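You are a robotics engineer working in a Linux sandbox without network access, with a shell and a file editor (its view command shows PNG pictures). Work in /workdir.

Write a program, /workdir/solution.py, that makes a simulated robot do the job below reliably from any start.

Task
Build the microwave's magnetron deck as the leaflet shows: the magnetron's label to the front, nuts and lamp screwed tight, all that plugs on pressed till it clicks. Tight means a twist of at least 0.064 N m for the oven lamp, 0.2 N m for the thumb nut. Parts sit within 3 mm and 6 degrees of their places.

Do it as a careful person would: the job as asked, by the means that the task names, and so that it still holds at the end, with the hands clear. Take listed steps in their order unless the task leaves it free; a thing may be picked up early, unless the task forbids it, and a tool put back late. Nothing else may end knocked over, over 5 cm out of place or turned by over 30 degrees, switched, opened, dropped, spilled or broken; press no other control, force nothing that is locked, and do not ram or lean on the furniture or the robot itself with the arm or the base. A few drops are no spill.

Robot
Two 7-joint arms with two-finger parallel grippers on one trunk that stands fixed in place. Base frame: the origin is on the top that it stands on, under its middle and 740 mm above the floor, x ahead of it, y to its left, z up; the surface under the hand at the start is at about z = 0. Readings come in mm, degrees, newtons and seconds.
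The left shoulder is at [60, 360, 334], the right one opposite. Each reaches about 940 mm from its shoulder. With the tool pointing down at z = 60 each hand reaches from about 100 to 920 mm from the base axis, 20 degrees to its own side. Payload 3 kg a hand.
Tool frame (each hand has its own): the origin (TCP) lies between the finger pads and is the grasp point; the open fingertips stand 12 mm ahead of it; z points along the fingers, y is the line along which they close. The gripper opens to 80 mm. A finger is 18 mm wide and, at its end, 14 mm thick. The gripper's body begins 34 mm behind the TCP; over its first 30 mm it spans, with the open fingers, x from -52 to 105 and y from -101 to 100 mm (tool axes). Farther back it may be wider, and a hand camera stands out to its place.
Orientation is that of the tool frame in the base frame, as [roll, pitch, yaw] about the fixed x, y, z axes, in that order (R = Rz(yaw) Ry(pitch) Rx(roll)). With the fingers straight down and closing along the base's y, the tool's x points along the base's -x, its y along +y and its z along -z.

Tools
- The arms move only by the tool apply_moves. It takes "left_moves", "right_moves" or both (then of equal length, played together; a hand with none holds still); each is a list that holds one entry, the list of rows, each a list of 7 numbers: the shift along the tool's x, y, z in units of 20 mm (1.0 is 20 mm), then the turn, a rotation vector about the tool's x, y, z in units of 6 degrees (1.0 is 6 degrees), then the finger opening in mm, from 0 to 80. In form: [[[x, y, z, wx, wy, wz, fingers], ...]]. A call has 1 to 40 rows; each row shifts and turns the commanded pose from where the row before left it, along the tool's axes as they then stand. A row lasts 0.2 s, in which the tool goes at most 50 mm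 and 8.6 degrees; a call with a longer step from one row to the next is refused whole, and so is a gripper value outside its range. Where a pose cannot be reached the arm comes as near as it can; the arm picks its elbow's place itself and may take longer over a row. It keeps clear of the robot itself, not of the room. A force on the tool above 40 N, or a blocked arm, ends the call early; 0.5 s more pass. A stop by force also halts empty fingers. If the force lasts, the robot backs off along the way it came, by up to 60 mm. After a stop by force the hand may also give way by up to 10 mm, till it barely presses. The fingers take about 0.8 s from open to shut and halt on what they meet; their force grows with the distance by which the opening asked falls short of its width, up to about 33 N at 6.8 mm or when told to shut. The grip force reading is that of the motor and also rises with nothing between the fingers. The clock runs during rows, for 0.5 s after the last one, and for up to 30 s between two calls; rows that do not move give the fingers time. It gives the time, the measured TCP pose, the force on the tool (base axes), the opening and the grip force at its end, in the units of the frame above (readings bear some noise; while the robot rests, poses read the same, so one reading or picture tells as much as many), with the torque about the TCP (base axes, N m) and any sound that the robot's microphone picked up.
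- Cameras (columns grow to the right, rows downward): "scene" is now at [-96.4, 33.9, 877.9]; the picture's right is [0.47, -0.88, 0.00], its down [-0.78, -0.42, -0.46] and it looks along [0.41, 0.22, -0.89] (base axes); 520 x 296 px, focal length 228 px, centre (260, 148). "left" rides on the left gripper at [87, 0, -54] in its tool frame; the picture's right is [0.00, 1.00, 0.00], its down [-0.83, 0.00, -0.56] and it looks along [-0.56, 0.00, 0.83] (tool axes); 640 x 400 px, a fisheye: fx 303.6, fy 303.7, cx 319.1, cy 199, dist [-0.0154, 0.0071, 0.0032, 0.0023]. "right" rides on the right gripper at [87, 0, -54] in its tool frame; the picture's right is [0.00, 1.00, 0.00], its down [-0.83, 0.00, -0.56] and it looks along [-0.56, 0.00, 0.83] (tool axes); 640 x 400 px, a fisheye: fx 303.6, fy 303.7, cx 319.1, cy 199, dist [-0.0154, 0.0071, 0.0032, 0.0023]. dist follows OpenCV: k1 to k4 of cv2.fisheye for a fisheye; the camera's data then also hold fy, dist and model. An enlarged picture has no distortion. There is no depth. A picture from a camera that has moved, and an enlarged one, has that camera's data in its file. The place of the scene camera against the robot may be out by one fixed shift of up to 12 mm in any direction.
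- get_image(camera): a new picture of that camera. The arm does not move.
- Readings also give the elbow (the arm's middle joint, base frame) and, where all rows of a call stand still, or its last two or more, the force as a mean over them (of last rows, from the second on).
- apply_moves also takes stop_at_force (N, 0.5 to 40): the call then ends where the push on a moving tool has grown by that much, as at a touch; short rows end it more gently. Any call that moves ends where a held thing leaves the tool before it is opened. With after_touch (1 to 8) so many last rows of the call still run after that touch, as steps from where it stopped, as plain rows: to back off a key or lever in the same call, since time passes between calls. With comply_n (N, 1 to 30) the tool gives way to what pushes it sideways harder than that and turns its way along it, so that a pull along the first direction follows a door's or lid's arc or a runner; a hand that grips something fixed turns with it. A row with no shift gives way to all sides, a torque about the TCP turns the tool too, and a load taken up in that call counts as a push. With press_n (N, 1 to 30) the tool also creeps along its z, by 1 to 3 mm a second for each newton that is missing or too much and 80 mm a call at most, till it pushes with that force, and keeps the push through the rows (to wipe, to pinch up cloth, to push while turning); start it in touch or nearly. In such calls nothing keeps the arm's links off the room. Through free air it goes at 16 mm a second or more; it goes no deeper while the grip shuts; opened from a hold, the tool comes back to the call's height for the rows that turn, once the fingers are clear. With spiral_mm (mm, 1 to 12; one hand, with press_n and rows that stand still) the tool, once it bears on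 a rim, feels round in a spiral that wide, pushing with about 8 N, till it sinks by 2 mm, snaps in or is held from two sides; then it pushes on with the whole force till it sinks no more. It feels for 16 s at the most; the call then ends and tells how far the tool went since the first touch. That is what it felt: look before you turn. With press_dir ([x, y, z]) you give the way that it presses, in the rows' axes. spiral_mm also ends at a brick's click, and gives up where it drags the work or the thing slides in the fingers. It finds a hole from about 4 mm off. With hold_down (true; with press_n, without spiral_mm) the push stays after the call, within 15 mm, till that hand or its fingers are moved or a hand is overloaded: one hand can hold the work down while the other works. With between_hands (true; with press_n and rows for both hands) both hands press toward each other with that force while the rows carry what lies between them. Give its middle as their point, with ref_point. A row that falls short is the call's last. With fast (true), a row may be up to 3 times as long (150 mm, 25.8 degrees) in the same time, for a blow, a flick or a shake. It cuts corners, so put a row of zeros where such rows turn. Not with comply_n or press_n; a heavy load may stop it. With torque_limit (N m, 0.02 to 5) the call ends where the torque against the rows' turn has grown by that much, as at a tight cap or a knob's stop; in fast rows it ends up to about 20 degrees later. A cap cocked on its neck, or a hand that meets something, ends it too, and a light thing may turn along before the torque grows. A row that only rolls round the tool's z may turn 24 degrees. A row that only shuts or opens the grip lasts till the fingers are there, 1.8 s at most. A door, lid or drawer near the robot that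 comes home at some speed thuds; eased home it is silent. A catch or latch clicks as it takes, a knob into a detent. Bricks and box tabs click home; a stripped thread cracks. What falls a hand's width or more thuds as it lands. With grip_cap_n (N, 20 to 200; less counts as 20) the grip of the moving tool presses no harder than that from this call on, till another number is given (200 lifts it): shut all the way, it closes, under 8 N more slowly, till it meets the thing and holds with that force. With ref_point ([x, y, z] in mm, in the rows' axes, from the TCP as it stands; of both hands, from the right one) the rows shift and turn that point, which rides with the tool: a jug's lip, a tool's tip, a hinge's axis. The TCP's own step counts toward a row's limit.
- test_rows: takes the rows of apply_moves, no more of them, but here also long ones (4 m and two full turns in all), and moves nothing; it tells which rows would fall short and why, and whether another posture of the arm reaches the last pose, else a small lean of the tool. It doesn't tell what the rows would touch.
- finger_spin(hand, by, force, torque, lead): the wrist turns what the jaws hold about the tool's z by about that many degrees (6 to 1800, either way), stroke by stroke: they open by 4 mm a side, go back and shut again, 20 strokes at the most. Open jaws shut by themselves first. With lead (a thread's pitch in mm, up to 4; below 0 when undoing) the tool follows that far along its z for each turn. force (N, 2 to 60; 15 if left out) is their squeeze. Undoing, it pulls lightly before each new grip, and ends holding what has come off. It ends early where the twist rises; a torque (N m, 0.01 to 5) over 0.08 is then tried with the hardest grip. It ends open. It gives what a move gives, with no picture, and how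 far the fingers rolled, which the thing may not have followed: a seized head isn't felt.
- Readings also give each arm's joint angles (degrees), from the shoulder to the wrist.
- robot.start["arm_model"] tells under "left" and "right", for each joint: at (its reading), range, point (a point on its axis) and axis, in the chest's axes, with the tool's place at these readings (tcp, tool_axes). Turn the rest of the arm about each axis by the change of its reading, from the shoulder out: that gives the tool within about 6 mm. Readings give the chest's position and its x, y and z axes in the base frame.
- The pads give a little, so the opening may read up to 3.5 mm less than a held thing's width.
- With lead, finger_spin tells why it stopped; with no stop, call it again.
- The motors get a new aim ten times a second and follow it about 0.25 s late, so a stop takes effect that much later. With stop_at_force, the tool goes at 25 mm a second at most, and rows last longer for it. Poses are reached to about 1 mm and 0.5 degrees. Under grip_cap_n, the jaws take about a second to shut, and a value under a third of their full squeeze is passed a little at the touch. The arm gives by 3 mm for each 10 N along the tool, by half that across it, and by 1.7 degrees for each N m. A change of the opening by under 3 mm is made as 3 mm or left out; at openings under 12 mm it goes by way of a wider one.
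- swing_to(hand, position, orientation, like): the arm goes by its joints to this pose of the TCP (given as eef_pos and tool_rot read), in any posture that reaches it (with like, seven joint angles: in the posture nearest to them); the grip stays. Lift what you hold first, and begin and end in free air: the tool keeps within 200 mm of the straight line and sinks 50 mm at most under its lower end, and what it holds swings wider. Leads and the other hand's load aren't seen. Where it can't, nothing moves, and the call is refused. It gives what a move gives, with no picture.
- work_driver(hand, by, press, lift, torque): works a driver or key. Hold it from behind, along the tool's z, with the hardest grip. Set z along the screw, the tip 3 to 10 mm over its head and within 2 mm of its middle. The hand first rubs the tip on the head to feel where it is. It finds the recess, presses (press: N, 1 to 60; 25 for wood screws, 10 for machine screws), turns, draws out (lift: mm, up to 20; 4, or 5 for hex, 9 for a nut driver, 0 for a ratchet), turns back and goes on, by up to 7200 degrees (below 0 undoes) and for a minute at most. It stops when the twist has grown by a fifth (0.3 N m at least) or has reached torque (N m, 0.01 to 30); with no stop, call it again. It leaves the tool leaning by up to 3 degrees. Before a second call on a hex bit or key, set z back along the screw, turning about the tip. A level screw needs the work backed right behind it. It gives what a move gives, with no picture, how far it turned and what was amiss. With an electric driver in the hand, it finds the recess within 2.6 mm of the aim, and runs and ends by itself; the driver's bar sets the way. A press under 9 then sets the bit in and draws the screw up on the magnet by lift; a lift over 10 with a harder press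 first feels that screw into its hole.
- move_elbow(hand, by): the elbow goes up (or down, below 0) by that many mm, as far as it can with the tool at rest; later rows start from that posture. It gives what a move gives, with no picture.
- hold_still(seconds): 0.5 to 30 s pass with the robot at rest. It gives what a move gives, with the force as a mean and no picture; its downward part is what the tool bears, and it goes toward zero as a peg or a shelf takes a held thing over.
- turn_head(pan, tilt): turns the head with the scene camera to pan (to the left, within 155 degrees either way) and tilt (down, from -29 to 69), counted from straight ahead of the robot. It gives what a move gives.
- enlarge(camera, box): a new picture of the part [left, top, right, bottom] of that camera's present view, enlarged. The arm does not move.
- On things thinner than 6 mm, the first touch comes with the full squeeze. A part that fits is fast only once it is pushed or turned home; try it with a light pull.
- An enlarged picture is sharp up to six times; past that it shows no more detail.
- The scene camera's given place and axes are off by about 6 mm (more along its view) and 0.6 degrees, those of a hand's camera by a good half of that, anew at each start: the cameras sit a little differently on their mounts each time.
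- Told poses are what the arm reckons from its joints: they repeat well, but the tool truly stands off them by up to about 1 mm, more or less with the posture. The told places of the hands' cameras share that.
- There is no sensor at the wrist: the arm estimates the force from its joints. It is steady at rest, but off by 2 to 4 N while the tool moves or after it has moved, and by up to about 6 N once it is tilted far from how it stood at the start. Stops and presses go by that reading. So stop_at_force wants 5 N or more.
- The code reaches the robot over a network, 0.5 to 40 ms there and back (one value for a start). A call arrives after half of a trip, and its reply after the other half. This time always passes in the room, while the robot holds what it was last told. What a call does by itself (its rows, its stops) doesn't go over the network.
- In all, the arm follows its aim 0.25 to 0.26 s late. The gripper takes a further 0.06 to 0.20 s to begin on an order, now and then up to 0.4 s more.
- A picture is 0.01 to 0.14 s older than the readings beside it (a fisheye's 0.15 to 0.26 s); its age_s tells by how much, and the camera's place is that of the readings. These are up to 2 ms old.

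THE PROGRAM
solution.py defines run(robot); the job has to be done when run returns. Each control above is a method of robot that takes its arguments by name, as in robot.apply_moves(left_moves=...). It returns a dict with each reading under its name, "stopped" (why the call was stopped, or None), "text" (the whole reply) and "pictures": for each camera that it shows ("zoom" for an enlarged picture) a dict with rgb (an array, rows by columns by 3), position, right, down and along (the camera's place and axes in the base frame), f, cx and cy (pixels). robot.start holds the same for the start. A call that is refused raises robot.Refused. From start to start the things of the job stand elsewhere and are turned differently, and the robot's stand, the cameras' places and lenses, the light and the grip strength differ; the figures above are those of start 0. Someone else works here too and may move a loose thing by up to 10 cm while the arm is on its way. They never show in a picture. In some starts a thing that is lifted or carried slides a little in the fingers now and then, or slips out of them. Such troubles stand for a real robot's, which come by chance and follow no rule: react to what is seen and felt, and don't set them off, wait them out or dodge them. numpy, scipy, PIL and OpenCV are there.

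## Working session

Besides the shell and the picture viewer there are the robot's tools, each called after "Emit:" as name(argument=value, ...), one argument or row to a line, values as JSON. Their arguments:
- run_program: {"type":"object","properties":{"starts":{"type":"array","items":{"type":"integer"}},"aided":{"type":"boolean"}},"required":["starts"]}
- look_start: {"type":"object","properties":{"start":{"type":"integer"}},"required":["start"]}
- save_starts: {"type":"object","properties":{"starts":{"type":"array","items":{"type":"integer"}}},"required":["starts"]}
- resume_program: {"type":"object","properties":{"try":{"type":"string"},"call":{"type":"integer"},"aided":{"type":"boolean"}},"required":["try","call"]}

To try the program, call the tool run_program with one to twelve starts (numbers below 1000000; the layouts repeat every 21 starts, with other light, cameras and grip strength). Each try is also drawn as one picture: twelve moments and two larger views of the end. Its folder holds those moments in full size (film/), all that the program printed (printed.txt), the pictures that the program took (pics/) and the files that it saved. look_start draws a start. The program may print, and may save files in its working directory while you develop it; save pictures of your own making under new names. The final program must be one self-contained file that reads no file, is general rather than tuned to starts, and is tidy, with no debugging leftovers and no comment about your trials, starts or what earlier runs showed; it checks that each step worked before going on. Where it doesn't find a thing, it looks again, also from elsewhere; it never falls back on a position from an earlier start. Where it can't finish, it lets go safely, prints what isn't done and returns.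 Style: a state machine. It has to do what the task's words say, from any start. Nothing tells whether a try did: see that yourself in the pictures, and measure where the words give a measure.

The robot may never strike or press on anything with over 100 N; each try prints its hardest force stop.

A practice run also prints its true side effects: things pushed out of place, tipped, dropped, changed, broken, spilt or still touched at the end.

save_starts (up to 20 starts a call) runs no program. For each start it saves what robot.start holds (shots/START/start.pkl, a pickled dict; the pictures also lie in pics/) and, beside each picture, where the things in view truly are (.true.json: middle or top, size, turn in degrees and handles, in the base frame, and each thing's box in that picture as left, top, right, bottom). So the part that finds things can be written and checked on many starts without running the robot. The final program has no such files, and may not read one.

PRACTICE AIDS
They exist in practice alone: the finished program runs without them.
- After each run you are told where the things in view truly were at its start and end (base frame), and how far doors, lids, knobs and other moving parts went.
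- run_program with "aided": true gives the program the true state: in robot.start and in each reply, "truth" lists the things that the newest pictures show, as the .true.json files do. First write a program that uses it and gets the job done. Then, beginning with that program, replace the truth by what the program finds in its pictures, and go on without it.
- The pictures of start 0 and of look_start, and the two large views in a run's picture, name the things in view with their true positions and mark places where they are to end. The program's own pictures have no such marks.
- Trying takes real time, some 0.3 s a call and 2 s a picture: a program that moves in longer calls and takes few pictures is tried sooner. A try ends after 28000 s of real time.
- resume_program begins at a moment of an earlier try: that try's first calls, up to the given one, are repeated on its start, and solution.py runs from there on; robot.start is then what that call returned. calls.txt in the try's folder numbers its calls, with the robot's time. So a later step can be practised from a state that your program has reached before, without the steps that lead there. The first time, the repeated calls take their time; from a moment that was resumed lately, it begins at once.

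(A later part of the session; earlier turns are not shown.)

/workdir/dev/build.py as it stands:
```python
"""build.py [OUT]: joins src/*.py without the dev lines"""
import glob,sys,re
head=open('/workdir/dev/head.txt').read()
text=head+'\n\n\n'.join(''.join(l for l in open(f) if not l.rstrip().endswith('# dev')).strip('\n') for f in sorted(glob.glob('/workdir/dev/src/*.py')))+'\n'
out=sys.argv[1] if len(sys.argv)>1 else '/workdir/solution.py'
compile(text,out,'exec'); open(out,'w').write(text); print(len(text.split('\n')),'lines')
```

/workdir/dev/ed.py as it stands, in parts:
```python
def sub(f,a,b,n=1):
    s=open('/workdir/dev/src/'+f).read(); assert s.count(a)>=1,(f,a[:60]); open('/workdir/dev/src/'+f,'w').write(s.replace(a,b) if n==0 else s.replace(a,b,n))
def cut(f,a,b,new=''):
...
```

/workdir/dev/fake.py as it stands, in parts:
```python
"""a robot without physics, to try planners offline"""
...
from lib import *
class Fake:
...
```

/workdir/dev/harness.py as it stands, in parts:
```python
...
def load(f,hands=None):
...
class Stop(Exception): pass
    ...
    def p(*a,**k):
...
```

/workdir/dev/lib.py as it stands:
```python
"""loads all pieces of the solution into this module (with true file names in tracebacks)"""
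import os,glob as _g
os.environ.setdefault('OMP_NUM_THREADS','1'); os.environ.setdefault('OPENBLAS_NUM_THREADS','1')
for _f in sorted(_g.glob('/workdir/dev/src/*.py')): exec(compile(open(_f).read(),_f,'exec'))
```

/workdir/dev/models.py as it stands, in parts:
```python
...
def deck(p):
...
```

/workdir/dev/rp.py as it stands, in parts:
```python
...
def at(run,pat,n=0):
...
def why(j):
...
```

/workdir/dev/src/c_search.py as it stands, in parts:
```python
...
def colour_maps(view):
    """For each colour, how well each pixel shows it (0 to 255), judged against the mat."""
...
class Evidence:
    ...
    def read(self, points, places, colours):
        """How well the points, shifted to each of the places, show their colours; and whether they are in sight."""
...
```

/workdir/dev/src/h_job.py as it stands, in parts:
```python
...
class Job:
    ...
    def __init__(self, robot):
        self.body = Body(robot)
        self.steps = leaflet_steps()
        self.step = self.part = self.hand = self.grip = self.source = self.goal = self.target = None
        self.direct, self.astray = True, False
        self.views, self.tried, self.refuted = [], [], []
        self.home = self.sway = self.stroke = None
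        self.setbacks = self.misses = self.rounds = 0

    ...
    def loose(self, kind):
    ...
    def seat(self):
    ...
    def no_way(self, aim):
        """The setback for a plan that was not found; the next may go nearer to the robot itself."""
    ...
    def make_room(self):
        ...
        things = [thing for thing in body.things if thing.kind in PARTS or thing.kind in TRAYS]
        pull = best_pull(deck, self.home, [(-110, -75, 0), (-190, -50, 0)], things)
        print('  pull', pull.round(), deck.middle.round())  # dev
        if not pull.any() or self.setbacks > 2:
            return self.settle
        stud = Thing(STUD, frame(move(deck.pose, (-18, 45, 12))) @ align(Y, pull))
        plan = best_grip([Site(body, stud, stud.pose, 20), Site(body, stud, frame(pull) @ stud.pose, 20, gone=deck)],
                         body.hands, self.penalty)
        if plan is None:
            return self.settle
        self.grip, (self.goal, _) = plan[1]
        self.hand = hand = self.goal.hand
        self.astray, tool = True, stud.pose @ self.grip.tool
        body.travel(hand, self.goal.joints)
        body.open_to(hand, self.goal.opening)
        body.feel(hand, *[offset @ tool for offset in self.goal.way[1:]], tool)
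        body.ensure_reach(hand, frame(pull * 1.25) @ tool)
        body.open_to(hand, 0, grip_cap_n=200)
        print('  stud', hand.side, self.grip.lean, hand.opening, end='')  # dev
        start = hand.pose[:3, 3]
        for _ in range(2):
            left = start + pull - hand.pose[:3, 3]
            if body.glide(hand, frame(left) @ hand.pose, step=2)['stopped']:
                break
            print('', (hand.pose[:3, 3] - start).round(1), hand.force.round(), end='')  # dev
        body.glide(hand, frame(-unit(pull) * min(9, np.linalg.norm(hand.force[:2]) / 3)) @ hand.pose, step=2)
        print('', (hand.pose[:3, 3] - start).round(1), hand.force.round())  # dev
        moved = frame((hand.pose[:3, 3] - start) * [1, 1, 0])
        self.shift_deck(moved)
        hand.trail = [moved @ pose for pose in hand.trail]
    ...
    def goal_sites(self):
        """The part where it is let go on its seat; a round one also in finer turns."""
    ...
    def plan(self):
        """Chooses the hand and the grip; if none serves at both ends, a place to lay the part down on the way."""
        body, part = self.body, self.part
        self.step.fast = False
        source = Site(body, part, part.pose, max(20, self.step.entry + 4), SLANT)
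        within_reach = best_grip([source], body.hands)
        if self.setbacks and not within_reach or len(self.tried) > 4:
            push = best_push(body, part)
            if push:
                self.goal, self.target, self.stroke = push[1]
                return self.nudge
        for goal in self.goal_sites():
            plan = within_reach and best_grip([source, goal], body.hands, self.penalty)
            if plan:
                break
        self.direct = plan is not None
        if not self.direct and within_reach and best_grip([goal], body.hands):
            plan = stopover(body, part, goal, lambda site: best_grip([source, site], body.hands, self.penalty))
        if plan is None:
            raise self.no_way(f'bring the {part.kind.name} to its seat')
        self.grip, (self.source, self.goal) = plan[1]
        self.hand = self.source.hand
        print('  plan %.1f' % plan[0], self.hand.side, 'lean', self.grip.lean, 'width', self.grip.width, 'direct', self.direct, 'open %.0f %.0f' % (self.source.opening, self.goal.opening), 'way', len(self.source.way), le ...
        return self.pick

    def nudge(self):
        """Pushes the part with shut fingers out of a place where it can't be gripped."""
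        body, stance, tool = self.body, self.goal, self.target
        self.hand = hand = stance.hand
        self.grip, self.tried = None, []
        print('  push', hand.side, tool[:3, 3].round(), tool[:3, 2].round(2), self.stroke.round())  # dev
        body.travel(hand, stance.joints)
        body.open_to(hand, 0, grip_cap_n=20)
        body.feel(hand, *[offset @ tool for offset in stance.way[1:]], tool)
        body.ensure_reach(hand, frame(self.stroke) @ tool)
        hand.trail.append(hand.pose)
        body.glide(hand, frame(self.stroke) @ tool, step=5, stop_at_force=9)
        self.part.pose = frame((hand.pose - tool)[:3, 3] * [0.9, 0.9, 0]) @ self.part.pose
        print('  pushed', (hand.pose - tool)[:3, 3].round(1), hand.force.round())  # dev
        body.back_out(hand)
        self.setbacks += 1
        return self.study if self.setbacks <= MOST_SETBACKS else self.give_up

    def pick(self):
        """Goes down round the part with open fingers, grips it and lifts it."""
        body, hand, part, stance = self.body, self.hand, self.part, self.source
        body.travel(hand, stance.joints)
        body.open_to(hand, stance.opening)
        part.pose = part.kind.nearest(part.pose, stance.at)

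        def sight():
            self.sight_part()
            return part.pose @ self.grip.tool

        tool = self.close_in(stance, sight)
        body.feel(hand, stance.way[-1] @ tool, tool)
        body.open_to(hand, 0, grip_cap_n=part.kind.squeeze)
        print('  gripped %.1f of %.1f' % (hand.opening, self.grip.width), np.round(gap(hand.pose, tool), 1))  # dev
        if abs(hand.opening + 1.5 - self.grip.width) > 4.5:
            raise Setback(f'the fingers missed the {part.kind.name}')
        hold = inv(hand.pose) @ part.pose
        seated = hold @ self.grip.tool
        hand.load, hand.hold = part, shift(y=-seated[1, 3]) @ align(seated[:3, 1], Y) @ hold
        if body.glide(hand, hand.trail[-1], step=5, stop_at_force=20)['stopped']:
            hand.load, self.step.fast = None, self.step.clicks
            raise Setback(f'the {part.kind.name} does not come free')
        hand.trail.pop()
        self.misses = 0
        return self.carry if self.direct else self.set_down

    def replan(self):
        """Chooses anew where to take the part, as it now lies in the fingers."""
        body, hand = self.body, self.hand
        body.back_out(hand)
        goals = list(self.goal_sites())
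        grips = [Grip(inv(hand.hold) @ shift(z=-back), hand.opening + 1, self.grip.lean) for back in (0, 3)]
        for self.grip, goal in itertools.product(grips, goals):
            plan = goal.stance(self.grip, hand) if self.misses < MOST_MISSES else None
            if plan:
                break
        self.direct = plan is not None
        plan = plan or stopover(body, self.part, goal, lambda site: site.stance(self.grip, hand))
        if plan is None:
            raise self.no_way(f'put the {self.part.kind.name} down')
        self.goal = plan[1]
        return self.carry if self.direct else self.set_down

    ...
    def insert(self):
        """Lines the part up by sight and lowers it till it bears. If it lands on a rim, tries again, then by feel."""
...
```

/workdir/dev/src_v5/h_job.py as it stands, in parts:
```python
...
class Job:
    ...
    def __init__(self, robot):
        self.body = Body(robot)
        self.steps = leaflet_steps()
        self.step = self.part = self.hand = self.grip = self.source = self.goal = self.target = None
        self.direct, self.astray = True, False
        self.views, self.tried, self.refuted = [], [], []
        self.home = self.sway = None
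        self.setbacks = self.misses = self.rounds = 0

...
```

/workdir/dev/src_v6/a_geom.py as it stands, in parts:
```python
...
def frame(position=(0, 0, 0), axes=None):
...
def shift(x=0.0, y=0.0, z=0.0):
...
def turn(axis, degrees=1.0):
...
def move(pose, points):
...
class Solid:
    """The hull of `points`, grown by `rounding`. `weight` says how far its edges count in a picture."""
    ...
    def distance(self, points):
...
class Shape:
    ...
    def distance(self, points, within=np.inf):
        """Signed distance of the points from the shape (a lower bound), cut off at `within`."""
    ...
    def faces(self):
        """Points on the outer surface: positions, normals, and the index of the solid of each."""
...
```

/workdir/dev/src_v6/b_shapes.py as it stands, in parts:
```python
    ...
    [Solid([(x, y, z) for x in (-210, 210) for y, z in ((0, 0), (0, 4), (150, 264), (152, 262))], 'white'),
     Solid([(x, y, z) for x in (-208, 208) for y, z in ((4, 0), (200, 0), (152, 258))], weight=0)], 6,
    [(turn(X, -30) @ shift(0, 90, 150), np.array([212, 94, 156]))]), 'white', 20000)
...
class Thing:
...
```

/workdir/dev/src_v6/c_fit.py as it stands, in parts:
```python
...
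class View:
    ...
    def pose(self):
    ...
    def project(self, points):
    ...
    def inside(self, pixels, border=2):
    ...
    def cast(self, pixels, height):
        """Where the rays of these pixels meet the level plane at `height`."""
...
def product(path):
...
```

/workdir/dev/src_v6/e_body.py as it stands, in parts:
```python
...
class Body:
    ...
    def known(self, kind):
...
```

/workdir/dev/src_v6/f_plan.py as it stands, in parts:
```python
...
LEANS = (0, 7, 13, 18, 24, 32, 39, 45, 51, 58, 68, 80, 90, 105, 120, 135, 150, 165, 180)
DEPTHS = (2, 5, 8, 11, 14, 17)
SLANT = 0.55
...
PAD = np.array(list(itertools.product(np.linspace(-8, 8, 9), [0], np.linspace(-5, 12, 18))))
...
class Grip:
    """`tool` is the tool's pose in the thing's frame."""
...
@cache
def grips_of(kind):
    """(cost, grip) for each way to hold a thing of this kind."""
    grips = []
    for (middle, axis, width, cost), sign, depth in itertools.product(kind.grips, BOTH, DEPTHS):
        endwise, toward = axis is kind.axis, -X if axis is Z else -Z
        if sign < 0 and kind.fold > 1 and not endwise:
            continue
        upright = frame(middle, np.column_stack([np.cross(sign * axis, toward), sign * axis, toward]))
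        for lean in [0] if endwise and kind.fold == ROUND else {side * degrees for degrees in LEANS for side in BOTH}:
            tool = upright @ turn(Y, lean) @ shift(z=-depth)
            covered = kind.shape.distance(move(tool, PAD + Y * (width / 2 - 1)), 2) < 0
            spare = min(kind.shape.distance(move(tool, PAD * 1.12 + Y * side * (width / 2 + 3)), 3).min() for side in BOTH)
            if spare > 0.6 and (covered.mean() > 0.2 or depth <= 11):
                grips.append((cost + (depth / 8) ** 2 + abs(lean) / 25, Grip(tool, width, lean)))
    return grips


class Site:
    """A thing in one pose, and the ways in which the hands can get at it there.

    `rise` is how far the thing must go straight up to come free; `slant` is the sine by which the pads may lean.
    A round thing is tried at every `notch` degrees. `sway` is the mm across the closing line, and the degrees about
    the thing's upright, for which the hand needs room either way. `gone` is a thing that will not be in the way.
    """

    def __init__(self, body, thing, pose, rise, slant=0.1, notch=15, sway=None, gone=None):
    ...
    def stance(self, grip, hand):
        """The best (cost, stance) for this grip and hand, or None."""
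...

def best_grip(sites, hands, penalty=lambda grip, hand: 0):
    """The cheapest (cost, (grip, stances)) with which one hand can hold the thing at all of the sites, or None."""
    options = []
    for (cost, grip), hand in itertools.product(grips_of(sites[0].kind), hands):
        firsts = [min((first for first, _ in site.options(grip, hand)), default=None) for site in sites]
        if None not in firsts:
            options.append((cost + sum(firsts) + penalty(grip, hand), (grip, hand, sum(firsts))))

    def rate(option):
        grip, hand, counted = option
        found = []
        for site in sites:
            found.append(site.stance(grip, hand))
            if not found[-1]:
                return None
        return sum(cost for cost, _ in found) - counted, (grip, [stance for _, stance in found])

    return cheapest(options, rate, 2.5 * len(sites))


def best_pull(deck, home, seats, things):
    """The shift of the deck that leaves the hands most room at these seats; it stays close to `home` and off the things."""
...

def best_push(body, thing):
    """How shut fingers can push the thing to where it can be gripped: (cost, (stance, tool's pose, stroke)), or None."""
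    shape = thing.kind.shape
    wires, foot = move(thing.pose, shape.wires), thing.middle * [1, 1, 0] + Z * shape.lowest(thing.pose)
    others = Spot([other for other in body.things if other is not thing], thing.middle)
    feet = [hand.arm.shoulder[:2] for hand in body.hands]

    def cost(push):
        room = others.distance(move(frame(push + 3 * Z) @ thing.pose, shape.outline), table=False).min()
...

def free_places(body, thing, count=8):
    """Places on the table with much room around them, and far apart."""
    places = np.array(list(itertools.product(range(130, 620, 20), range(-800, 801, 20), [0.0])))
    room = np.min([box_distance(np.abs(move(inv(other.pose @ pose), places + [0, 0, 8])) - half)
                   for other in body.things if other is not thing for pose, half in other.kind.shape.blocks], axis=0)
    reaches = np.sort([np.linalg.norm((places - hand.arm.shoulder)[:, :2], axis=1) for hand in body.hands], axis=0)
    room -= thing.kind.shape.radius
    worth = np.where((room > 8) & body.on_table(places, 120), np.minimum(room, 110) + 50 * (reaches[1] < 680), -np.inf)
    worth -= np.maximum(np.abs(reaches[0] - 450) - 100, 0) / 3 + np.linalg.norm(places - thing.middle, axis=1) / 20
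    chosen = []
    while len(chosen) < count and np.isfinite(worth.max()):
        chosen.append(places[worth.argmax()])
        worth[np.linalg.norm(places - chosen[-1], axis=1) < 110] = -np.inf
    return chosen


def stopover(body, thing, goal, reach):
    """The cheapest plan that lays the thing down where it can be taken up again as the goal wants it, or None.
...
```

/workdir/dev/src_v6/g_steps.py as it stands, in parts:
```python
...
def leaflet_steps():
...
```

```bash
cd /workdir/dev; cat > /tmp/e3.py <<'E'
import sys; sys.path.insert(0,'/workdir/dev')
from ed import *
cut('f_plan.py','''@cache
def grips_of''','''class Site:''','''def leaned(kind, upright, width, cost, leans):
    """(cost, grip) for each depth and lean about the closing line at which the pads have a hold."""
    for depth, lean in itertools.product(DEPTHS, {side * degrees for degrees in leans for side in BOTH}):
        tool = upright @ turn(Y, lean) @ shift(z=-depth)
        covered = kind.shape.distance(move(tool, PAD + Y * (width / 2 - 1)), 2) < 0
        spare = min(kind.shape.distance(move(tool, PAD * 1.12 + Y * side * (width / 2 + 3)), 3).min() for side in BOTH)
        if spare > 0.6 and (covered.mean() > 0.2 or depth <= 11):
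            yield cost + (depth / 8) ** 2 + abs(lean) / 25, Grip(tool, width, lean)


@cache
def grips_of(kind):
    """(cost, grip) for each way to hold a thing of this kind."""
    grips = []
    for (middle, axis, width, cost), sign in itertools.product(kind.grips, BOTH):
        endwise, toward = axis is kind.axis, -X if axis is Z else -Z
        if sign > 0 or kind.fold == 1 or endwise:
            upright = frame(middle, np.column_stack([np.cross(sign * axis, toward), sign * axis, toward]))
            grips += leaned(kind, upright, width, cost, [0] if endwise and kind.fold == ROUND else LEANS)
    return grips


def pinches(kind, pose):
    """(cost, grip) for the ways to take a thing askew, as it lies; they only serve to get it out of a tight place."""
    points, middle, grips = move(pose, kind.shape.faces[0]), move(pose, kind.shape.centre), []
    middle[2] = max(middle[2], points[:, 2].max() - 14)
    for yaw in range(0, 360, 15):
        upright = frame(middle) @ turn(Z, yaw) @ turn(Y, 180)
        x, y, z = move(inv(upright), points).T
        across = y[(np.abs(x) < 9) & (z < 12)]
        if len(across) and np.ptp(across) < WIDE - 5:
            grips += leaned(kind, inv(pose) @ upright @ shift(y=across.min() + np.ptp(across) / 2), np.ptp(across), 0, LEANS[:12:2])
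    return grips


''')
sub('f_plan.py','''def best_grip(sites, hands, penalty=lambda grip, hand: 0):''','''def best_grip(sites, hands, penalty=lambda grip, hand: 0, grips=None):''')
sub('f_plan.py','''itertools.product(grips_of(sites[0].kind), hands)''','''itertools.product(grips or grips_of(sites[0].kind), hands)''')
sub('h_job.py','''        plan = plan or stopover(body, self.part, goal, lambda site: site.stance(self.grip, hand))
''','''        plan = (plan or stopover(body, self.part, goal, lambda site: site.stance(self.grip, hand))
                or Site(body, self.part, self.source.at, 20, SLANT).stance(self.grip, hand))
''')
sub('h_job.py','''left = start + pull - hand.pose''','''left = start + pull + 3.5 * Z - hand.pose''')
E
python3 /tmp/e3.py; cat tpush.py; cat /tmp/tt2.txt | awk '{print $1,$3,$4,$9,$10}' | tr '\n' ';'; ls /tmp/bad*.pkl; ls /workdir/runs/028_start39/ck | tail -8
```

```text
"""tpush.py badfile…: why no push"""
from rp import *
import pickle,collections,lib
for f in sys.argv[1:]:
  for k,i,T in pickle.load(open(f,'rb')):
    g=sorted(glob.glob(f'/workdir/runs/*_start{k}/ck/003_*'))[-1]; j=at(g.split('/')[3],'003_'); b=j.body; j.steps=leaflet_steps(); deck=b.known(DECK)[0]
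    deck.pose=frame(best_pull(deck,deck.middle,[(-110,-75,0),(-190,-50,0)],[t for t in b.things if t.kind in PARTS or t.kind in TRAYS]))@deck.pose
    for h in b.hands: h.arm.leeway=5
    for st in j.steps[:i+1]:
        j.step=st
        if not j.loose(st.kind): j.part=Thing(st.kind,j.seat()); b.things.append(j.part); st.part=j.part; continue
        j.part=part=min(j.loose(st.kind),key=lambda p:np.linalg.norm(p.middle-j.seat()[:3,3])); part.pose=j.seat(); st.part=part
    part.pose=T; C=collections.Counter(); bg=lib.best_grip
    def spy(sites,*a):
        r=bg(sites,*a); C[(sites[0].kind.name,bool(r))]+=1; return r
    lib.best_grip=spy; t=time.time(); p=best_push(b,part); lib.best_grip=bg
    ds=sorted((round(t.kind.shape.distance(move(inv(t.pose)@T,part.kind.shape.wires)).min()),t.kind.name) for t in b.things if t is not part)[:3]
    print(k,i,part.kind.name,part.middle.round(),T[2,:3].round(1),ds,dict(C),p and p[1][2].round(),'%.0fs'%(time.time()-t),flush=True)
start0 [[100, 0]] [[-45, 1]];start1 [[100, 0]] [[-46, 1]];start11 [[100, 0]] [[-45, 1]];start12 [[100, 0]] [[-48, 1]];start14 [[100, 1]] [[-45, 1]];start18 [[100, 0]] [[-45, 1]];start19 [[100, 0]] [[-45, 1]];start4 [[100, 0]] [[-45, 1]];/tmp/bad23.pkl
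/tmp/bad28.pkl
/tmp/bad36.pkl
/tmp/bad38.pkl
157_recover_2029.20.pkl
158_study_2029.20.pkl
159_plan_2048.70.pkl
160_recover_2048.70.pkl
161_study_2048.70.pkl
162_plan_2066.00.pkl
163_give_up_2066.00.pkl
164_report_2075.10.pkl
```

```bash
cd /workdir/dev; cat > tpinch.py <<'E'
"""tpinch.py badfile…: do pinches serve?"""
from rp import *
import pickle,collections,lib
def test(j,tag):
    b,part=j.body,j.part; t=time.time(); src=Site(b,part,part.pose,20,SLANT); g=pinches(part.kind,src.poses[0]); t1=time.time()-t
    w=best_grip([src],b.hands,grips=g); t2=time.time()-t; p=None
    if w: p=stopover(b,part,next(j.goal_sites()),lambda site: best_grip([src,site],b.hands,j.penalty,g))
    t3=time.time()-t; push=best_push(b,part)
    ds=sorted((round(t.kind.shape.distance(move(inv(t.pose)@part.pose,part.kind.shape.wires)).min()),t.kind.name) for t in b.things if t is not part)[:2]
    print(tag,part.kind.name,part.middle.round(),part.pose[2,:3].round(1),ds,len(g),'pinch',bool(w),p and (round(p[1][0].width),p[1][0].lean,p[1][1][1].at[:3,3].round()),'push',bool(push),'%.0f %.0f %.0fs'%(t1,t2,t3),flush=True)
for f in sys.argv[1:]:
  if not f.endswith('pkl'):
    j=at(*f.split(':'))
    for h in j.body.hands: h.arm.leeway=5
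    test(j,f); continue
  for k,i,T in pickle.load(open(f,'rb')):
    g=sorted(glob.glob(f'/workdir/runs/*_start{k}/ck/003_*'))[-1]; j=at(g.split('/')[3],'003_'); b=j.body; j.steps=leaflet_steps(); deck=b.known(DECK)[0]
    deck.pose=frame(best_pull(deck,deck.middle,[(-110,-75,0),(-190,-50,0)],[t for t in b.things if t.kind in PARTS or t.kind in TRAYS]))@deck.pose
    for h in b.hands: h.arm.leeway=5
    for st in j.steps[:i+1]:
        j.step=st
        if not j.loose(st.kind): j.part=Thing(st.kind,j.seat()); b.things.append(j.part); st.part=j.part; continue
        j.part=part=min(j.loose(st.kind),key=lambda p:np.linalg.norm(p.middle-j.seat()[:3,3])); part.pose=j.seat(); st.part=part
    part.pose=T; test(j,f'{k} {i}')
E
timeout 550 python3 tpinch.py 028_start39:162_plan 026_start38:182_plan /tmp/bad38.pkl /tmp/bad36.pkl
```

```text
028_start39:162_plan cutout [683. 528.   9.] [-1. -0. -0.] [(45, 'wall'), (57, 'leaflet')] 1074 pinch False None push False 0 1 1s
026_start38:182_plan capacitor [577. -31.  17.] [ 0.  1. -0.] [(-4, 'nut tray'), (16, 'magnetron stand')] 338 pinch False None push False 0 0 0s
38 9 lid [483. 312.  11.] [-0.  0. -1.] [(4, 'lamp tray'), (9, 'leaflet')] 607 pinch True (69, 0, array([590., 720.,  23.])) push False 0 1 9s
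38 17 lamp [576. 501.  12.] [-1.   0.   0.2] [(30, 'leaflet'), (36, 'lamp tray')] 1053 pinch True (54, 0, array([410., 714.,   6.])) push True 0 1 11s
24 2 gasket [501. 303.   2.] [0. 0. 1.] [(6, 'lamp tray'), (9, 'leaflet')] 1056 pinch False None push False 0 5 5s
24 4 motor [144.  38.  27.] [-1.  0.  0.] [(18, 'mast'), (23, 'deck')] 588 pinch True (56, 0, array([ 430., -407.,   27.])) push True 1 1 3s
24 14 fuse [549.  29.   5.] [0. 0. 1.] [(3, 'leaflet'), (18, 'fuse tray')] 978 pinch False None push False 0 3 3s
24 14 fuse [411.  -8.   5.] [0. 0. 1.] [(16, 'deck'), (20, 'fuse tray')] 938 pinch True (17, -13, array([150.,  -0.,   5.])) push True 0 10 25s
24 16 boot [673. -48.   9.] [0. 0. 1.] [(46, 'wall'), (76, 'leaflet')] 1156 pinch True (37, 39, array([ 590., -240.,    0.])) push False 0 1 5s
36 2 gasket [495. 197.   2.] [0. 0. 1.] [(4, 'lamp tray'), (4, 'lid')] 1056 pinch False None push False 0 7 7s
36 2 gasket [495. 197.   2.] [0. 0. 1.] [(4, 'lamp tray'), (4, 'lid')] 1056 pinch False None push False 0 7 7s
36 2 gasket [506. 196.   2.] [0. 0. 1.] [(3, 'leaflet'), (6, 'lamp tray')] 1056 pinch False None push False 0 4 4s
36 3 magnetron [261. 365.  43.] [-1.  0.  0.] [(2, 'deck'), (3, 'magnetron stand')] 132 pinch True (75, 51, array([183., 780.,  43.])) push False 0 6 22s
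36 4 motor [ 166. -185.   27.] [-1.  0.  0.] [(14, 'nut tray'), (20, 'deck')] 469 pinch True (54, 24, array([ 530., -487.,   27.])) push True 0 1 11s
36 4 motor [ 180. -204.   27.] [1. 0. 0.] [(11, 'nut tray'), (27, 'deck')] 436 pinch True (57, 39, array([ 530., -433.,   27.])) push False 0 1 11s
36 14 fuse [523. -80.   5.] [0. 0. 1.] [(8, 'fuse tray'), (10, 'leaflet')] 938 pinch True (38, -13, array([ 530., -360.,    5.])) push True 0 5 7s
36 14 fuse [ 410. -123.    5.] [0. 0. 1.] [(3, 'fuse tray'), (12, 'deck')] 974 pinch False None push False 0 22 22s
36 15 capacitor [ 637. -148.   16.] [ 0. -1.  0.] [(47, 'leaflet'), (71, 'boot')] 350 pinch True (67, -13, array([ 570., -336.,   16.])) push False 0 1 4s
```

```bash
cd /workdir/dev; awk '/^study 10/{p=1} p' /workdir/runs/028_start39/log.txt | sed -n 1,40p | cut -c1-200; cat /tmp/tt2.txt | awk '{print $1,$3,$4,$9,$10}' | tr '\n' ';'
```

```text
study 10 cutout t=1836.60 real 3241 cpu 257
  [v118]  [v119]  TRUE [683. 528.  10.] yaw 3.0 tilt 90 mine [-194.2    8.9    6.7] 
  at [507.3 552.  154.5] [ 0.4 -0.9 -0.1]
SETBACK the cutout is not where it was
recover 10 cutout t=1851.30 real 3261 cpu 262
search 10 cutout t=1851.30 real 3261 cpu 262
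  [v120]  [v121]study 10 cutout t=1859.00 real 3272 cpu 263
  [v122]  [v123]  study 0.54 [12.8  3. ] [684. 526.   8.] [-1.    0.01 -0.02]
  TRUE [683. 528.  10.] yaw 3.0 tilt 90 mine [ 0.8 -1.7 -0.4] 
plan 10 cutout t=1874.10 real 3291 cpu 267
  at [619.3 616.4 112. ] [ 1.3  1.  -0.3]
SETBACK there is no way to bring the cutout to its seat
recover 10 cutout t=1874.10 real 3294 cpu 270
study 10 cutout t=1874.10 real 3294 cpu 270
  [v124]  [v125]  study 0.59 [1.5 0.9] [684. 528.   9.] [-1.   -0.04 -0.  ]
  TRUE [683. 528.  10.] yaw 3.0 tilt 90 mine [ 0.7 -0.4 -0.5] 
plan 10 cutout t=1891.60 real 3315 cpu 274
  at [620.9 610.4 101.9] [ 2.   1.1 -0.4]
SETBACK there is no way to bring the cutout to its seat
recover 10 cutout t=1891.60 real 3318 cpu 277
study 10 cutout t=1891.60 real 3318 cpu 277
  [v126]  [v127]  study 0.57 [1.  1.4] [684. 527.   9.] [-1.   -0.02 -0.02]
  TRUE [683. 528.  10.] yaw 3.0 tilt 90 mine [ 0.5 -0.9 -0.3] 
plan 10 cutout t=1908.00 real 3337 cpu 281
  at [621.1 611.9 101.7] [0.9 0.7 0.2]
SETBACK there is no way to bring the cutout to its seat
recover 10 cutout t=1908.00 real 3340 cpu 284
study 10 cutout t=1908.00 real 3340 cpu 284
  [v128]  [v129]  study 0.62 [0.6 0.2] [683. 527.   9.] [-1.   -0.01 -0.02]
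  TRUE [683. 528.  10.] yaw 3.0 tilt 90 mine [ 0.  -0.8 -0.3] 
plan 10 cutout t=1920.90 real 3354 cpu 287
  at [596.9 608.7 197.4] [ 0.7 -0.2  0.1]
SETBACK there is no way to bring the cutout to its seat
recover 10 cutout t=1920.90 real 3357 cpu 290
study 10 cutout t=1920.90 real 3357 cpu 290
  [v130]  [v131]  study 0.69 [1.6 0.7] [682. 527.  11.] [-1.    0.01 -0.03]
  TRUE [683. 528.  10.] yaw 3.0 tilt 90 mine [-1.1 -0.7  0.9] 
plan 10 cutout t=1932.50 real 3373 cpu 294
  at [567.2 554.2 197.4] [1.1 0.5 0. ]
SETBACK there is no way to bring the cutout to its seat
start0 [[100, 0]] [[-45, 1]];start1 [[100, 0]] [[-46, 1]];start11 [[100, 0]] [[-45, 1]];start12 [[100, 0]] [[-48, 1]];start14 [[100, 1]] [[-45, 1]];start18 [[100, 0]] [[-45, 1]];start19 [[100, 0]] [[-45, 1]];start4 [[100, 0]] [[-45, 1]];start8 [[100, -1]] [[-45, 1]];start23 [[100, 0]] [[-46, 1]];start24 [[100, 0]] [[-45, 1]];start26 [[100, 0]] [[-45, 0]];start27 [[100, 0]] [[-45, 1]];start28 [[100, 0]] [[-45, 1]];start30 [[100, 0]] [[-45, 0]];start32 [[100, 0]] [[-45, 1]];start36 [[100, 0]] [[-45, 0]];start37 [[100, 0]] [[-45, 1]];start38 [[100, 1]] [[-46, 0]];start21 [[100, 0]] [[-45, 1]];start22 [[100, 0]] [[-45, 1]];start25 [[99, 0]] [[-45, 1]];start29 [[99, 0]] [[-45, 1]];start31 [[100, 0]] [[-46, 1]];start33 [[100, 0]] [[-49, 1]];start34 [[99, -2]] [[-45, 1]];start35 [[100, 0]] [[-45, 1]];start39 [[100, 0]] [[-45, 1]];start40 [[100, 0]] [[-46, 1]];
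```

```bash
cd /workdir/dev; cat > /tmp/t3.py <<'E'
import sys; sys.path.insert(0,'/workdir/dev')
from rp import *
d='/workdir/runs/028_start39'; j=at('028_start39','003_'); print([(t.kind.name,t.middle.round()[:2].tolist(),t.pose[:3,2].round(2).tolist()) for t in j.body.things if t.kind in PARTS and np.linalg.norm(t.middle[:2]-[489,537])<200])
L=open(d+'/log.txt').read()
for n in range(1,122):
    v=load(f'{d}/v/{n}.pkl')[0]; m=colour_maps(v)[COLOURS.index('orange')]>128
    k,_,st,c=cv2.connectedComponentsWithStats(m.astype(np.uint8)); P=v.cast(c[1:],9); out=[p[:2].round().astype(int).tolist() for p,s in zip(P,st[1:,4]) if s>25 and 440<p[0]<740 and 490<p[1]<580]
    if out:
        i=L.index(f'[v{n}]'); print(n,re.findall(r'^([a-z_]+ -?\d+) ',L[:i],re.M)[-1],out,end='; ')
E
python3 /tmp/t3.py
```

```text
[('duct', [475.0, 628.0], [-0.0, 0.0, 1.0]), ('lid', [450.0, 382.0], [-0.0, -0.0, 1.0]), ('lamp', [444.0, 533.0], [1.0, 0.06, -0.01]), ('cutout', [489.0, 537.0], [0.14, 0.99, -0.04])]
1 survey -1 [[490, 536]]; 2 survey -1 [[493, 537]]; 3 survey -1 [[490, 545]]; 4 survey -1 [[495, 545]]; 13 survey -1 [[497, 556]]; 16 survey -1 [[488, 552]]; 19 locate 0 [[496, 551]]; 120 search 10 [[684, 529]]; 121 search 10 [[683, 529]]; 
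```

```bash
cd /workdir/dev; python3 sv.py 028_start39 -s 420 -c 3 -r 120 121 122 124 126 128
```

```text
(no output)
```

View /tmp/m.png

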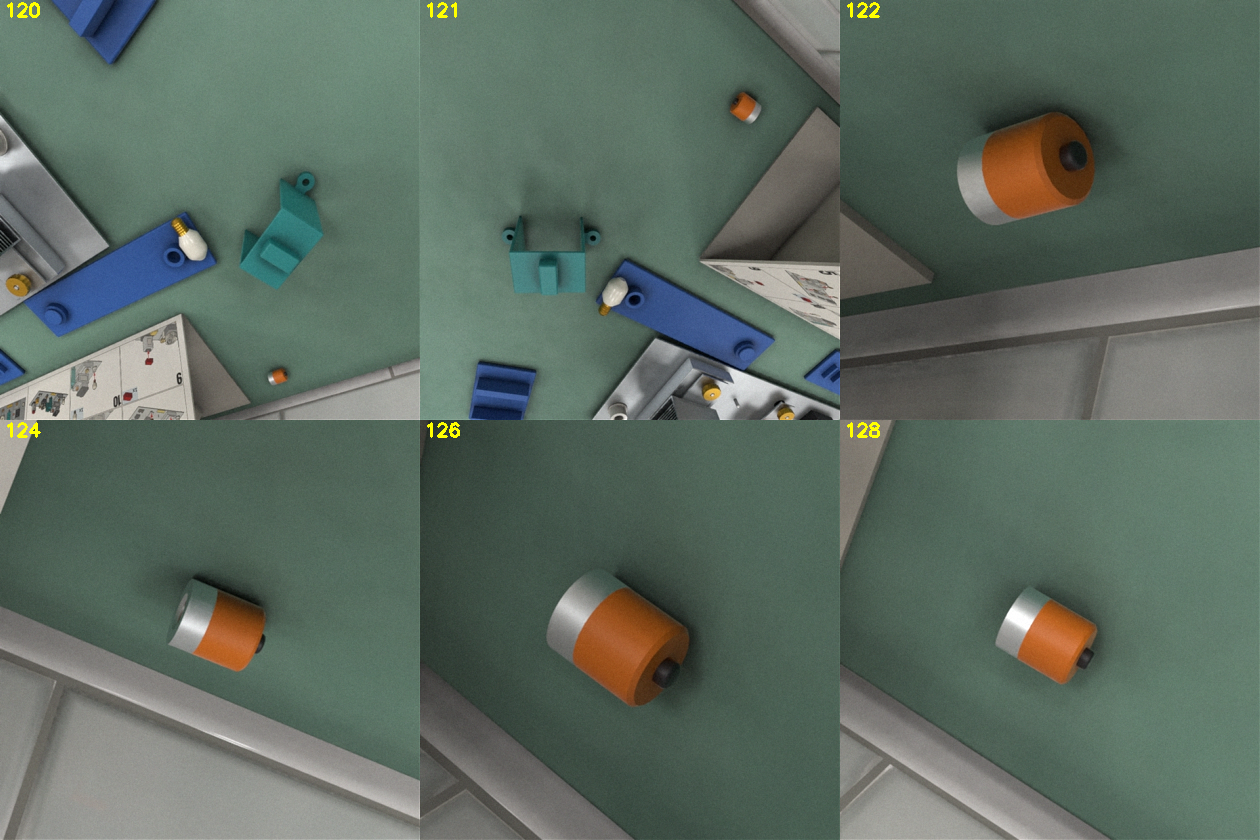

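```bash
cd /workdir/dev; cat > /tmp/t4.py <<'E'
import sys; sys.path.insert(0,'/workdir/dev')
from rp import *
from PIL import Image
# views in which the underside of the leaflet shows best
best=[]
for run in ['028_start39','028_start21','028_start22','028_start25','026_start38','028_start29']:
    for f in glob.glob(f'/workdir/runs/{run}/v/*.pkl'):
        n=int(f.split('/')[-1][:-4])
        if n>12 and run not in('028_start39','026_start38'): continue
        v,th=load(f); L=[t for t in at.__dict__.setdefault(run,at(run,'003_')).body.things if t.kind is LEAFLET][0] if run not in at.__dict__ else [t for t in at.__dict__[run].body.things if t.kind is LEAFLET][0]
        eye=move(inv(L.pose),v.pose[:3,3]); pts=np.array([(x,y,z) for x in range(-200,201,50) for y in (60,120,180) for z in (10,60)],float)
        side=(eye[2]-eye[1]*264/150)
        ins=v.inside(v.project(move(L.pose,pts)))
        # rays that pass the side opening
        d=pts-eye; s=np.sign(eye[0]); t=(s*210-eye[0])/d[:,0]; q=eye+d*t[:,None]
        ok=ins&(abs(eye[0])>210)&(q[:,2]<q[:,1]*264/150)
        best.append((ok.sum(),run,n))
best.sort(reverse=True); print(best[:8])
ims=[]
for _,run,n in best[:4]:
    v,th=load(f'/workdir/runs/{run}/v/{n}.pkl'); L=[t for t in at.__dict__[run].body.things if t.kind is LEAFLET][0]; im=v.rgb.copy()
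    for p in v.project(move(L.pose,np.array([(x,y,z) for x in(-210,210) for y,z in((0,0),(200,0),(152,262))],float))): cv2.circle(im,tuple(np.clip(p,-5000,5000).astype(int).tolist()),3,(255,0,0),-1)
    ims.append(cv2.resize(im,(600,600)))
Image.fromarray(np.vstack([np.hstack(ims[:2]),np.hstack(ims[2:])])).save('/tmp/m.png')
E
python3 /tmp/t4.py; python3 - <<'E'
import json,glob
for t in json.load(open(sorted(glob.glob('/workdir/shots/1/pics/*scene*.true.json'))[0])) if 1 else []:
    if 'leaf' in str(t) or 'stand' in str(t): print(t)
E
```

```text
[(np.int64(11), '026_start38', 176), (np.int64(10), '028_start39', 121), (np.int64(9), '028_start25', 7), (np.int64(7), '028_start39', 120), (np.int64(6), '028_start39', 1), (np.int64(6), '028_start29', 3), (np.int64(6), '028_start22', 3), (np.int64(6), '028_start21', 1)]
```

View /tmp/m.png

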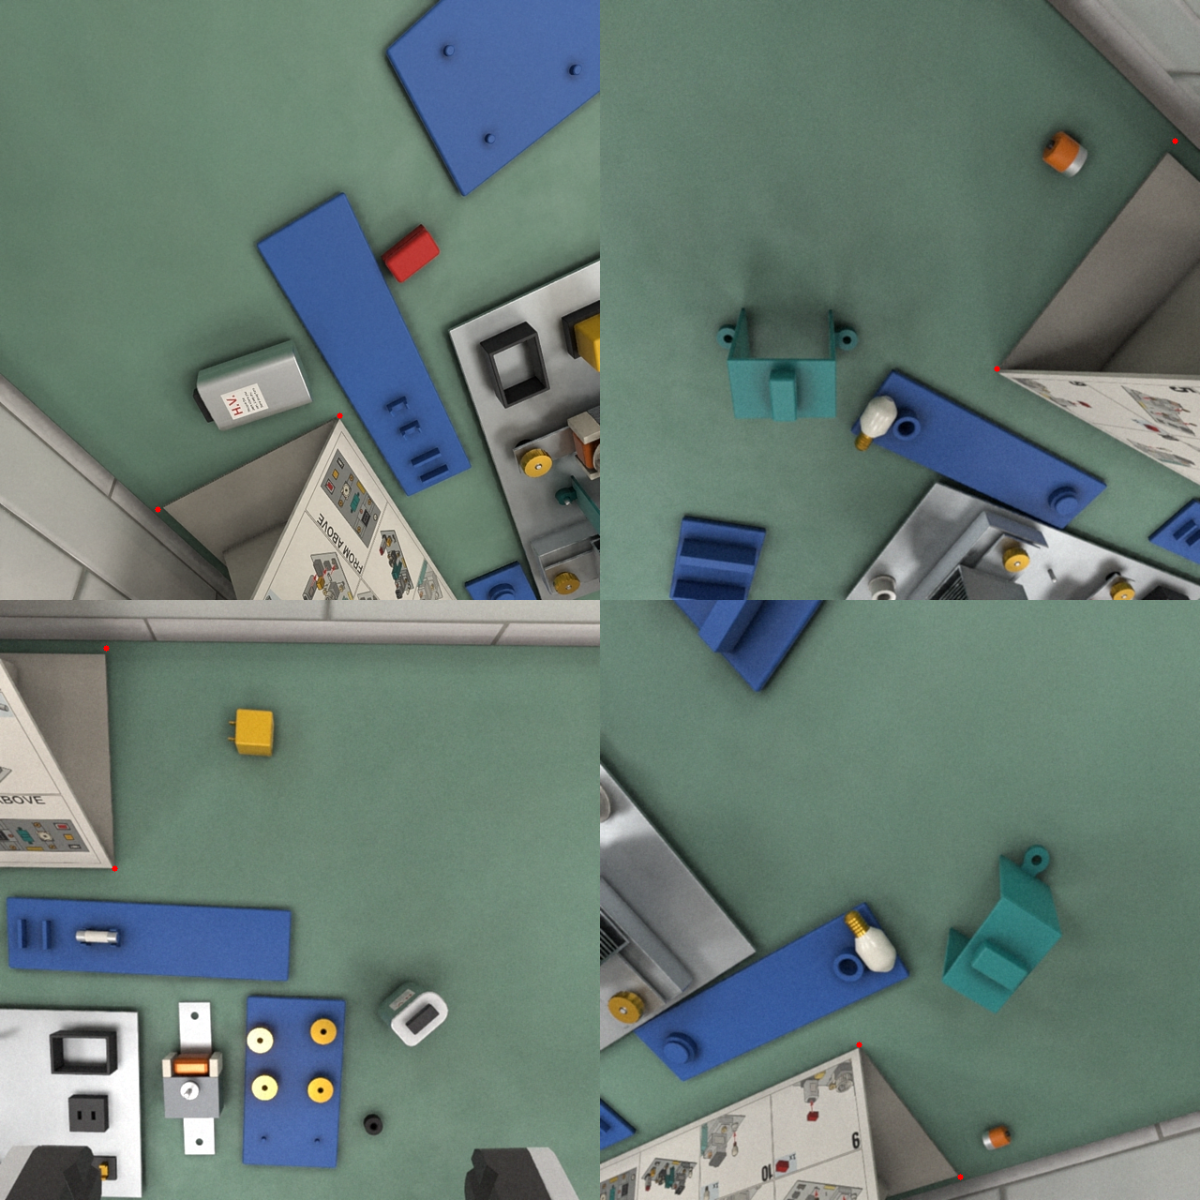

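```bash
cd /workdir/dev; cat > /tmp/t5.py <<'E'
import sys; sys.path.insert(0,'/workdir/dev')
from rp import *
for run,n,pts in (('028_start39',121,[(1122-600,372),(1199-600,268),(1170-600,155)]),('026_start38',176,[(222,553),(280,530),(163,509)])):
    v,th=load(f'/workdir/runs/{run}/v/{n}.pkl'); L=[t for t in at(run,'003_').body.things if t.kind is LEAFLET][0]
    print(move(inv(L.pose),v.cast(np.array(pts)*v.rgb.shape[0]/600,3)).round())
E
python3 /tmp/t5.py; grep -n "class Spot" -A42 src/*.py | cut -d- -f3- | cut -c1-170; grep -n "class Room" -A48 src/*.py | cut -d- -f3- | cut -c1-170
```

```text
[[-108.   54.    3.]
 [-122.  151.    3.]
 [-208.  192.    3.]]
[[127. 184.   3.]
 [121. 117.   3.]
 [209. 194.   3.]]
src/d_arm.py:245:class Spot:
    """The things around one place in their true shapes, against which the gripper is checked."""

    def __init__(self, things, centre):
        points, planes = [np.zeros((1, 3))], [np.array([[0, 0, 1.0, 0]])]
        for thing in things:
            shape, local = thing.kind.shape, move(inv(thing.pose), centre)
            near = [s for s in shape.solids if s.distance(local) < 230]
            planes += [solid.planes @ inv(thing.pose) for solid in near]
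            if near:
                points.append(move(thing.pose, shape.wires[np.linalg.norm(shape.wires - local, axis=1) < 230]))
        self.points = np.vstack(points).astype(np.float32)
        self.planes = np.vstack(planes).astype(np.float32)
        self.firsts = np.cumsum([0] + [len(p) for p in planes[:-1]])

    def distance(self, points, table=True):
        heights = points.astype(np.float32) @ self.planes[:, :3].T + self.planes[:, 3]
        return np.maximum.reduceat(heights, self.firsts, axis=1)[:, not table:].min(1, initial=np.inf)

    def clearance(self, pose, opening, cap=10.0):
        """The room around the fingers, and around the rest of the gripper."""
        room = []
        for (mount, boxes), corners in zip(gripper_parts(opening), gripper_corners(opening)):
            low, high = boxes[:, 0], boxes[:, 1]
            local = move(inv(pose @ mount).astype(np.float32), self.points)
            near = local[((local > low.min(0) - cap) & (local < high.max(0) + cap)).all(1)][:, None]
            room.append(min(self.distance(move(pose, corners)).min(),
                            box_distance(np.maximum(low - near, near - high)).min(initial=cap)))
        return room[0], min(room[1:])


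src/d_arm.py:163:class Room:
    """The things as rough boxes, and the other arm, against which a whole arm with its load is checked."""

    def __init__(self, things, arm, other, load=None):
        self.arm, self.other = arm, other
        self.table = ARM_BALLS if load is None else np.vstack([ARM_BALLS, [(6, *point, 6) for point in load]])
        self.radii = self.table[:, 4]
        blocks = [(thing.pose @ pose, half) for thing in things for pose, half in thing.kind.shape.blocks]
        self.axes = np.hstack([pose[:3, :3] for pose, _ in blocks]).astype(np.float32)
        self.centres = np.concatenate([pose[:3, 3] @ pose[:3, :3] for pose, _ in blocks]).astype(np.float32)
        self.halves = np.concatenate([half for _, half in blocks]).astype(np.float32)

    def clearance(self, joints, with_hand=True):
        """The least room around the arm, for each posture. Without the hand, things count only against the links."""
        centres = self.arm.balls(np.atleast_2d(joints), self.table)[..., :3]

        def between(part, others, radii):
            own = centres[:, part]
            squares = (own ** 2).sum(-1)[..., None] + (others ** 2).sum(-1)[..., None, :] - 2 * own @ others.swapaxes(-1, -2)
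            return (np.sqrt(np.maximum(squares, 0)) - self.radii[part, None] - radii).min((1, 2))

        moving = slice(TRUNK.stop - 3, None if with_hand else HAND_BALLS.start - 3)
        outer = slice(OUTER_ARM.start, None) if with_hand else OUTER_ARM
        offsets = np.abs(centres[:, moving].astype(np.float32) @ self.axes - self.centres) - self.halves
        things = box_distance(offsets.reshape(*offsets.shape[:2], -1, 3)).min(-1)
        x, y, z = np.moveaxis(centres[:, OUTER_ARM], -1, 0)
        feet = box_distance(np.stack([np.hypot(x - SHOULDER[0], np.abs(y) - SHOULDER[1]), z], -1) - FOOT_ZONE)
        return np.min([(np.minimum(things, centres[:, moving, 2]) - self.radii[moving]).min(1),
                       (feet - self.radii[OUTER_ARM]).min(1) + self.arm.leeway,
                       between(slice(FOOT.stop, None), self.other[:, :3], self.other[:, 3]) - 10,
                       2 * (between(outer, centres[:, TRUNK], self.radii[TRUNK]) - 8 + self.arm.leeway),
                       between(HAND_BALLS, centres[:, FOREARM_BALLS], self.radii[FOREARM_BALLS]) + 20], axis=0)

    def passes(self, start, end, margin):
        """Whether the straight way between two postures keeps the margin, or what its ends have of it."""
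        count = 3 + int((np.abs(end - start) @ [8, 8, 6, 6, 3, 3, 1.5]) / 25)
        room = self.clearance(np.linspace(start, end, count))
        steps = np.arange(count)
        return bool((room >= np.minimum(margin, np.minimum(room[0] + 2 * steps, room[-1] + 2 * steps[::-1])) - 1).all())

    def exits(self, joints, margin, random):
        """Postures near this one with more room: with the tool raised, and at random."""
        raised = [joints]
        for _ in range(4):
            posture = self.arm.nearest(shift(z=55) @ self.arm.tool(raised[-1]), raised[-1])
            raised += [] if posture is None else [posture]
        near = np.vstack([raised, joints + random.normal(0, 1, (120, 7)) * random.uniform(3, 25, (120, 1))])
        room = self.clearance(near)
        return near[(room > min(room[0] + 8, margin + 5)) & (self.arm.margin(near) > 3)][:18]
```

```bash
cd /workdir/dev; cat > /tmp/e4.py <<'E'
import sys; sys.path.insert(0,'/workdir/dev')
from ed import *
sub('b_shapes.py','''     Solid([(x, y, z) for x in (-208, 208) for y, z in ((4, 0), (200, 0), (152, 258))], weight=0)], 6,''','''     Solid([(x, y, z) for x in (-135, 135) for y, z in ((4, 0), (200, 0), (152, 258))], weight=0),
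     box(418, (4, 200), (0, 3), weight=0)], 6,''')
cut('f_plan.py','def best_push','def free_places')
cut('h_job.py','''    def nudge(self):''','''    def pick(self):''')
cut('h_job.py','''        within_reach = best_grip([source], body.hands)''','''        if plan is None:
            raise self.no_way(f'bring''','''        askew = (self.setbacks and not best_grip([source], body.hands)) or len(self.tried) > 4 and self.setbacks % 2
        grips = pinches(part.kind, source.poses[0]) if askew else grips_of(part.kind)
        within_reach = best_grip([source], body.hands, grips=grips)
        for goal in self.goal_sites():
            plan = best_grip([source, goal], body.hands, self.penalty) if within_reach and not askew else None
            if plan:
                break
        self.direct = plan is not None
        if not self.direct and within_reach and best_grip([goal], body.hands):
            plan = stopover(body, part, goal, lambda site: best_grip([source, site], body.hands, self.penalty, grips))
''')
sub('h_job.py','self.home = self.sway = self.stroke = None','self.home = self.sway = None')
sub('f_plan.py','itertools.product(grips or grips_of(sites[0].kind), hands)','itertools.product(grips_of(sites[0].kind) if grips is None else grips, hands)')
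E
python3 /tmp/e4.py; sed -i 's/; push=best_push(b,part)//; s/,.push.,bool(push)//' tpinch.py; cat > /tmp/t1.py <<'E'
import sys; sys.path.insert(0,'/workdir/dev')
from rp import *
def go(run,pat,n=0,sb=None,lee=None):
    j=at(run,pat,n); t=time.time()
    if sb is not None: j.setbacks=sb
    if lee is not None:
        for h in j.body.hands: h.arm.leeway=lee
    try: s=j.plan(); print(run,pat,s.__name__, j.goal.at[:3,3].round(), j.goal.hand.side, (j.source.at@j.grip.tool)[:3,1:4].T.round(2).tolist(),[w[:3,3].round().tolist() for w in j.source.way],'%.0fs'%(time.time()-t))
    except Setback as e: print(run,pat,'SB',e,'%.0fs'%(time.time()-t))
    return j
if __name__=='__main__':
    j=go('028_start39','162_plan',sb=0,lee=0); why(j)
    go('028_start39','162_plan',sb=1,lee=5)
E
python3 /tmp/t1.py
```

```text
028_start39 162_plan SB there is no way to bring the cutout to its seat 0s
src left 171 19 4 0 [] 0s
src right 171 0 0 0 [] 0s
goal left 171 1686 289 38 [(19, -68), (19, -51), (19, -45), (19, -39), (19, -32), (19, -24), (19, -18), (19, -13), (19, -7), (19, 7), (19, 13), (19, 18), (19, 32), (19, 39), (19, 45), (19, 51), (19, 68), (19, 80)] 15s
goal right 171 1629 289 38 [(19, -68), (19, -51), (19, -45), (19, -39), (19, -32), (19, -24), (19, -18), (19, -13), (19, -7), (19, 0), (19, 7), (19, 13), (19, 18), (19, 32), (19, 39), (19, 45), (19, 51), (19, 80)] 1s
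goal left 171 8472 1433 36 [(19, -68), (19, -51), (19, -45), (19, -39), (19, -32), (19, -18), (19, -13), (19, -7), (19, 7), (19, 13), (19, 18), (19, 24), (19, 32), (19, 39), (19, 45), (19, 51), (19, 58), (19, 68), (19, 80)] 64s
goal right 171 8162 1433 45 [(19, -68), (19, -51), (19, -45), (19, -39), (19, -32), (19, -24), (19, -18), (19, -13), (19, -7), (19, 0), (19, 7), (19, 13), (19, 18), (19, 24), (19, 32), (19, 39), (19, 45), (19, 51), (19, 58), (19, 68), (19, 80)] 1s
  plan 16.0 left lean 0 width 26.820984664539424 direct False open 41 41 way 4 2
028_start39 162_plan pick [402. 800.   9.] left [[-0.25, 0.97, -0.06], [0.26, 0.01, -0.97], [681.18, 526.71, 17.27]] [[-16.0, 59.0, 200.0], [-16.0, 59.0, 50.0], [-8.0, 30.0, 20.0], [-0.0, 1.0, 20.0]] 21s
```

```bash
cd /workdir/dev; cat > /tmp/e5.py <<'E'
import sys; sys.path.insert(0,'/workdir/dev')
from ed import *
sub('h_job.py','''        askew = (self.setbacks and not best_grip([source], body.hands)) or len(self.tried) > 4 and self.setbacks % 2
        grips = pinches(part.kind, source.poses[0]) if askew else grips_of(part.kind)
''','''        askew = len(self.tried) > 4 or self.setbacks and not best_grip([source], body.hands)
        grips, self.tried = (pinches(part.kind, source.poses[0]), self.tried[-2:]) if askew else (grips_of(part.kind), self.tried)
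''')
E
python3 /tmp/e5.py; python3 /tmp/t1.py | tail -1; cat /workdir/solution.py; python3 build.py /tmp/sol.py; python3 -c "import ast;ast.parse(open('/tmp/sol.py').read())"; wc /tmp/sol.py; df -h /workdir | tail -1
```

```text
028_start39 162_plan pick [402. 800.   9.] left [[-0.25, 0.97, -0.06], [0.26, 0.01, -0.97], [681.18, 526.71, 17.27]] [[-16.0, 59.0, 200.0], [-16.0, 59.0, 50.0], [-8.0, 30.0, 20.0], [-0.0, 1.0, 20.0]] 21s
import sys,os; sys.path.insert(0,'/workdir/dev'); import harness
def run(robot): harness.drive(robot)
2509 lines
  2508  15610 129739 /tmp/sol.py
/dev/vda        252G   25G   57G  31% /
```

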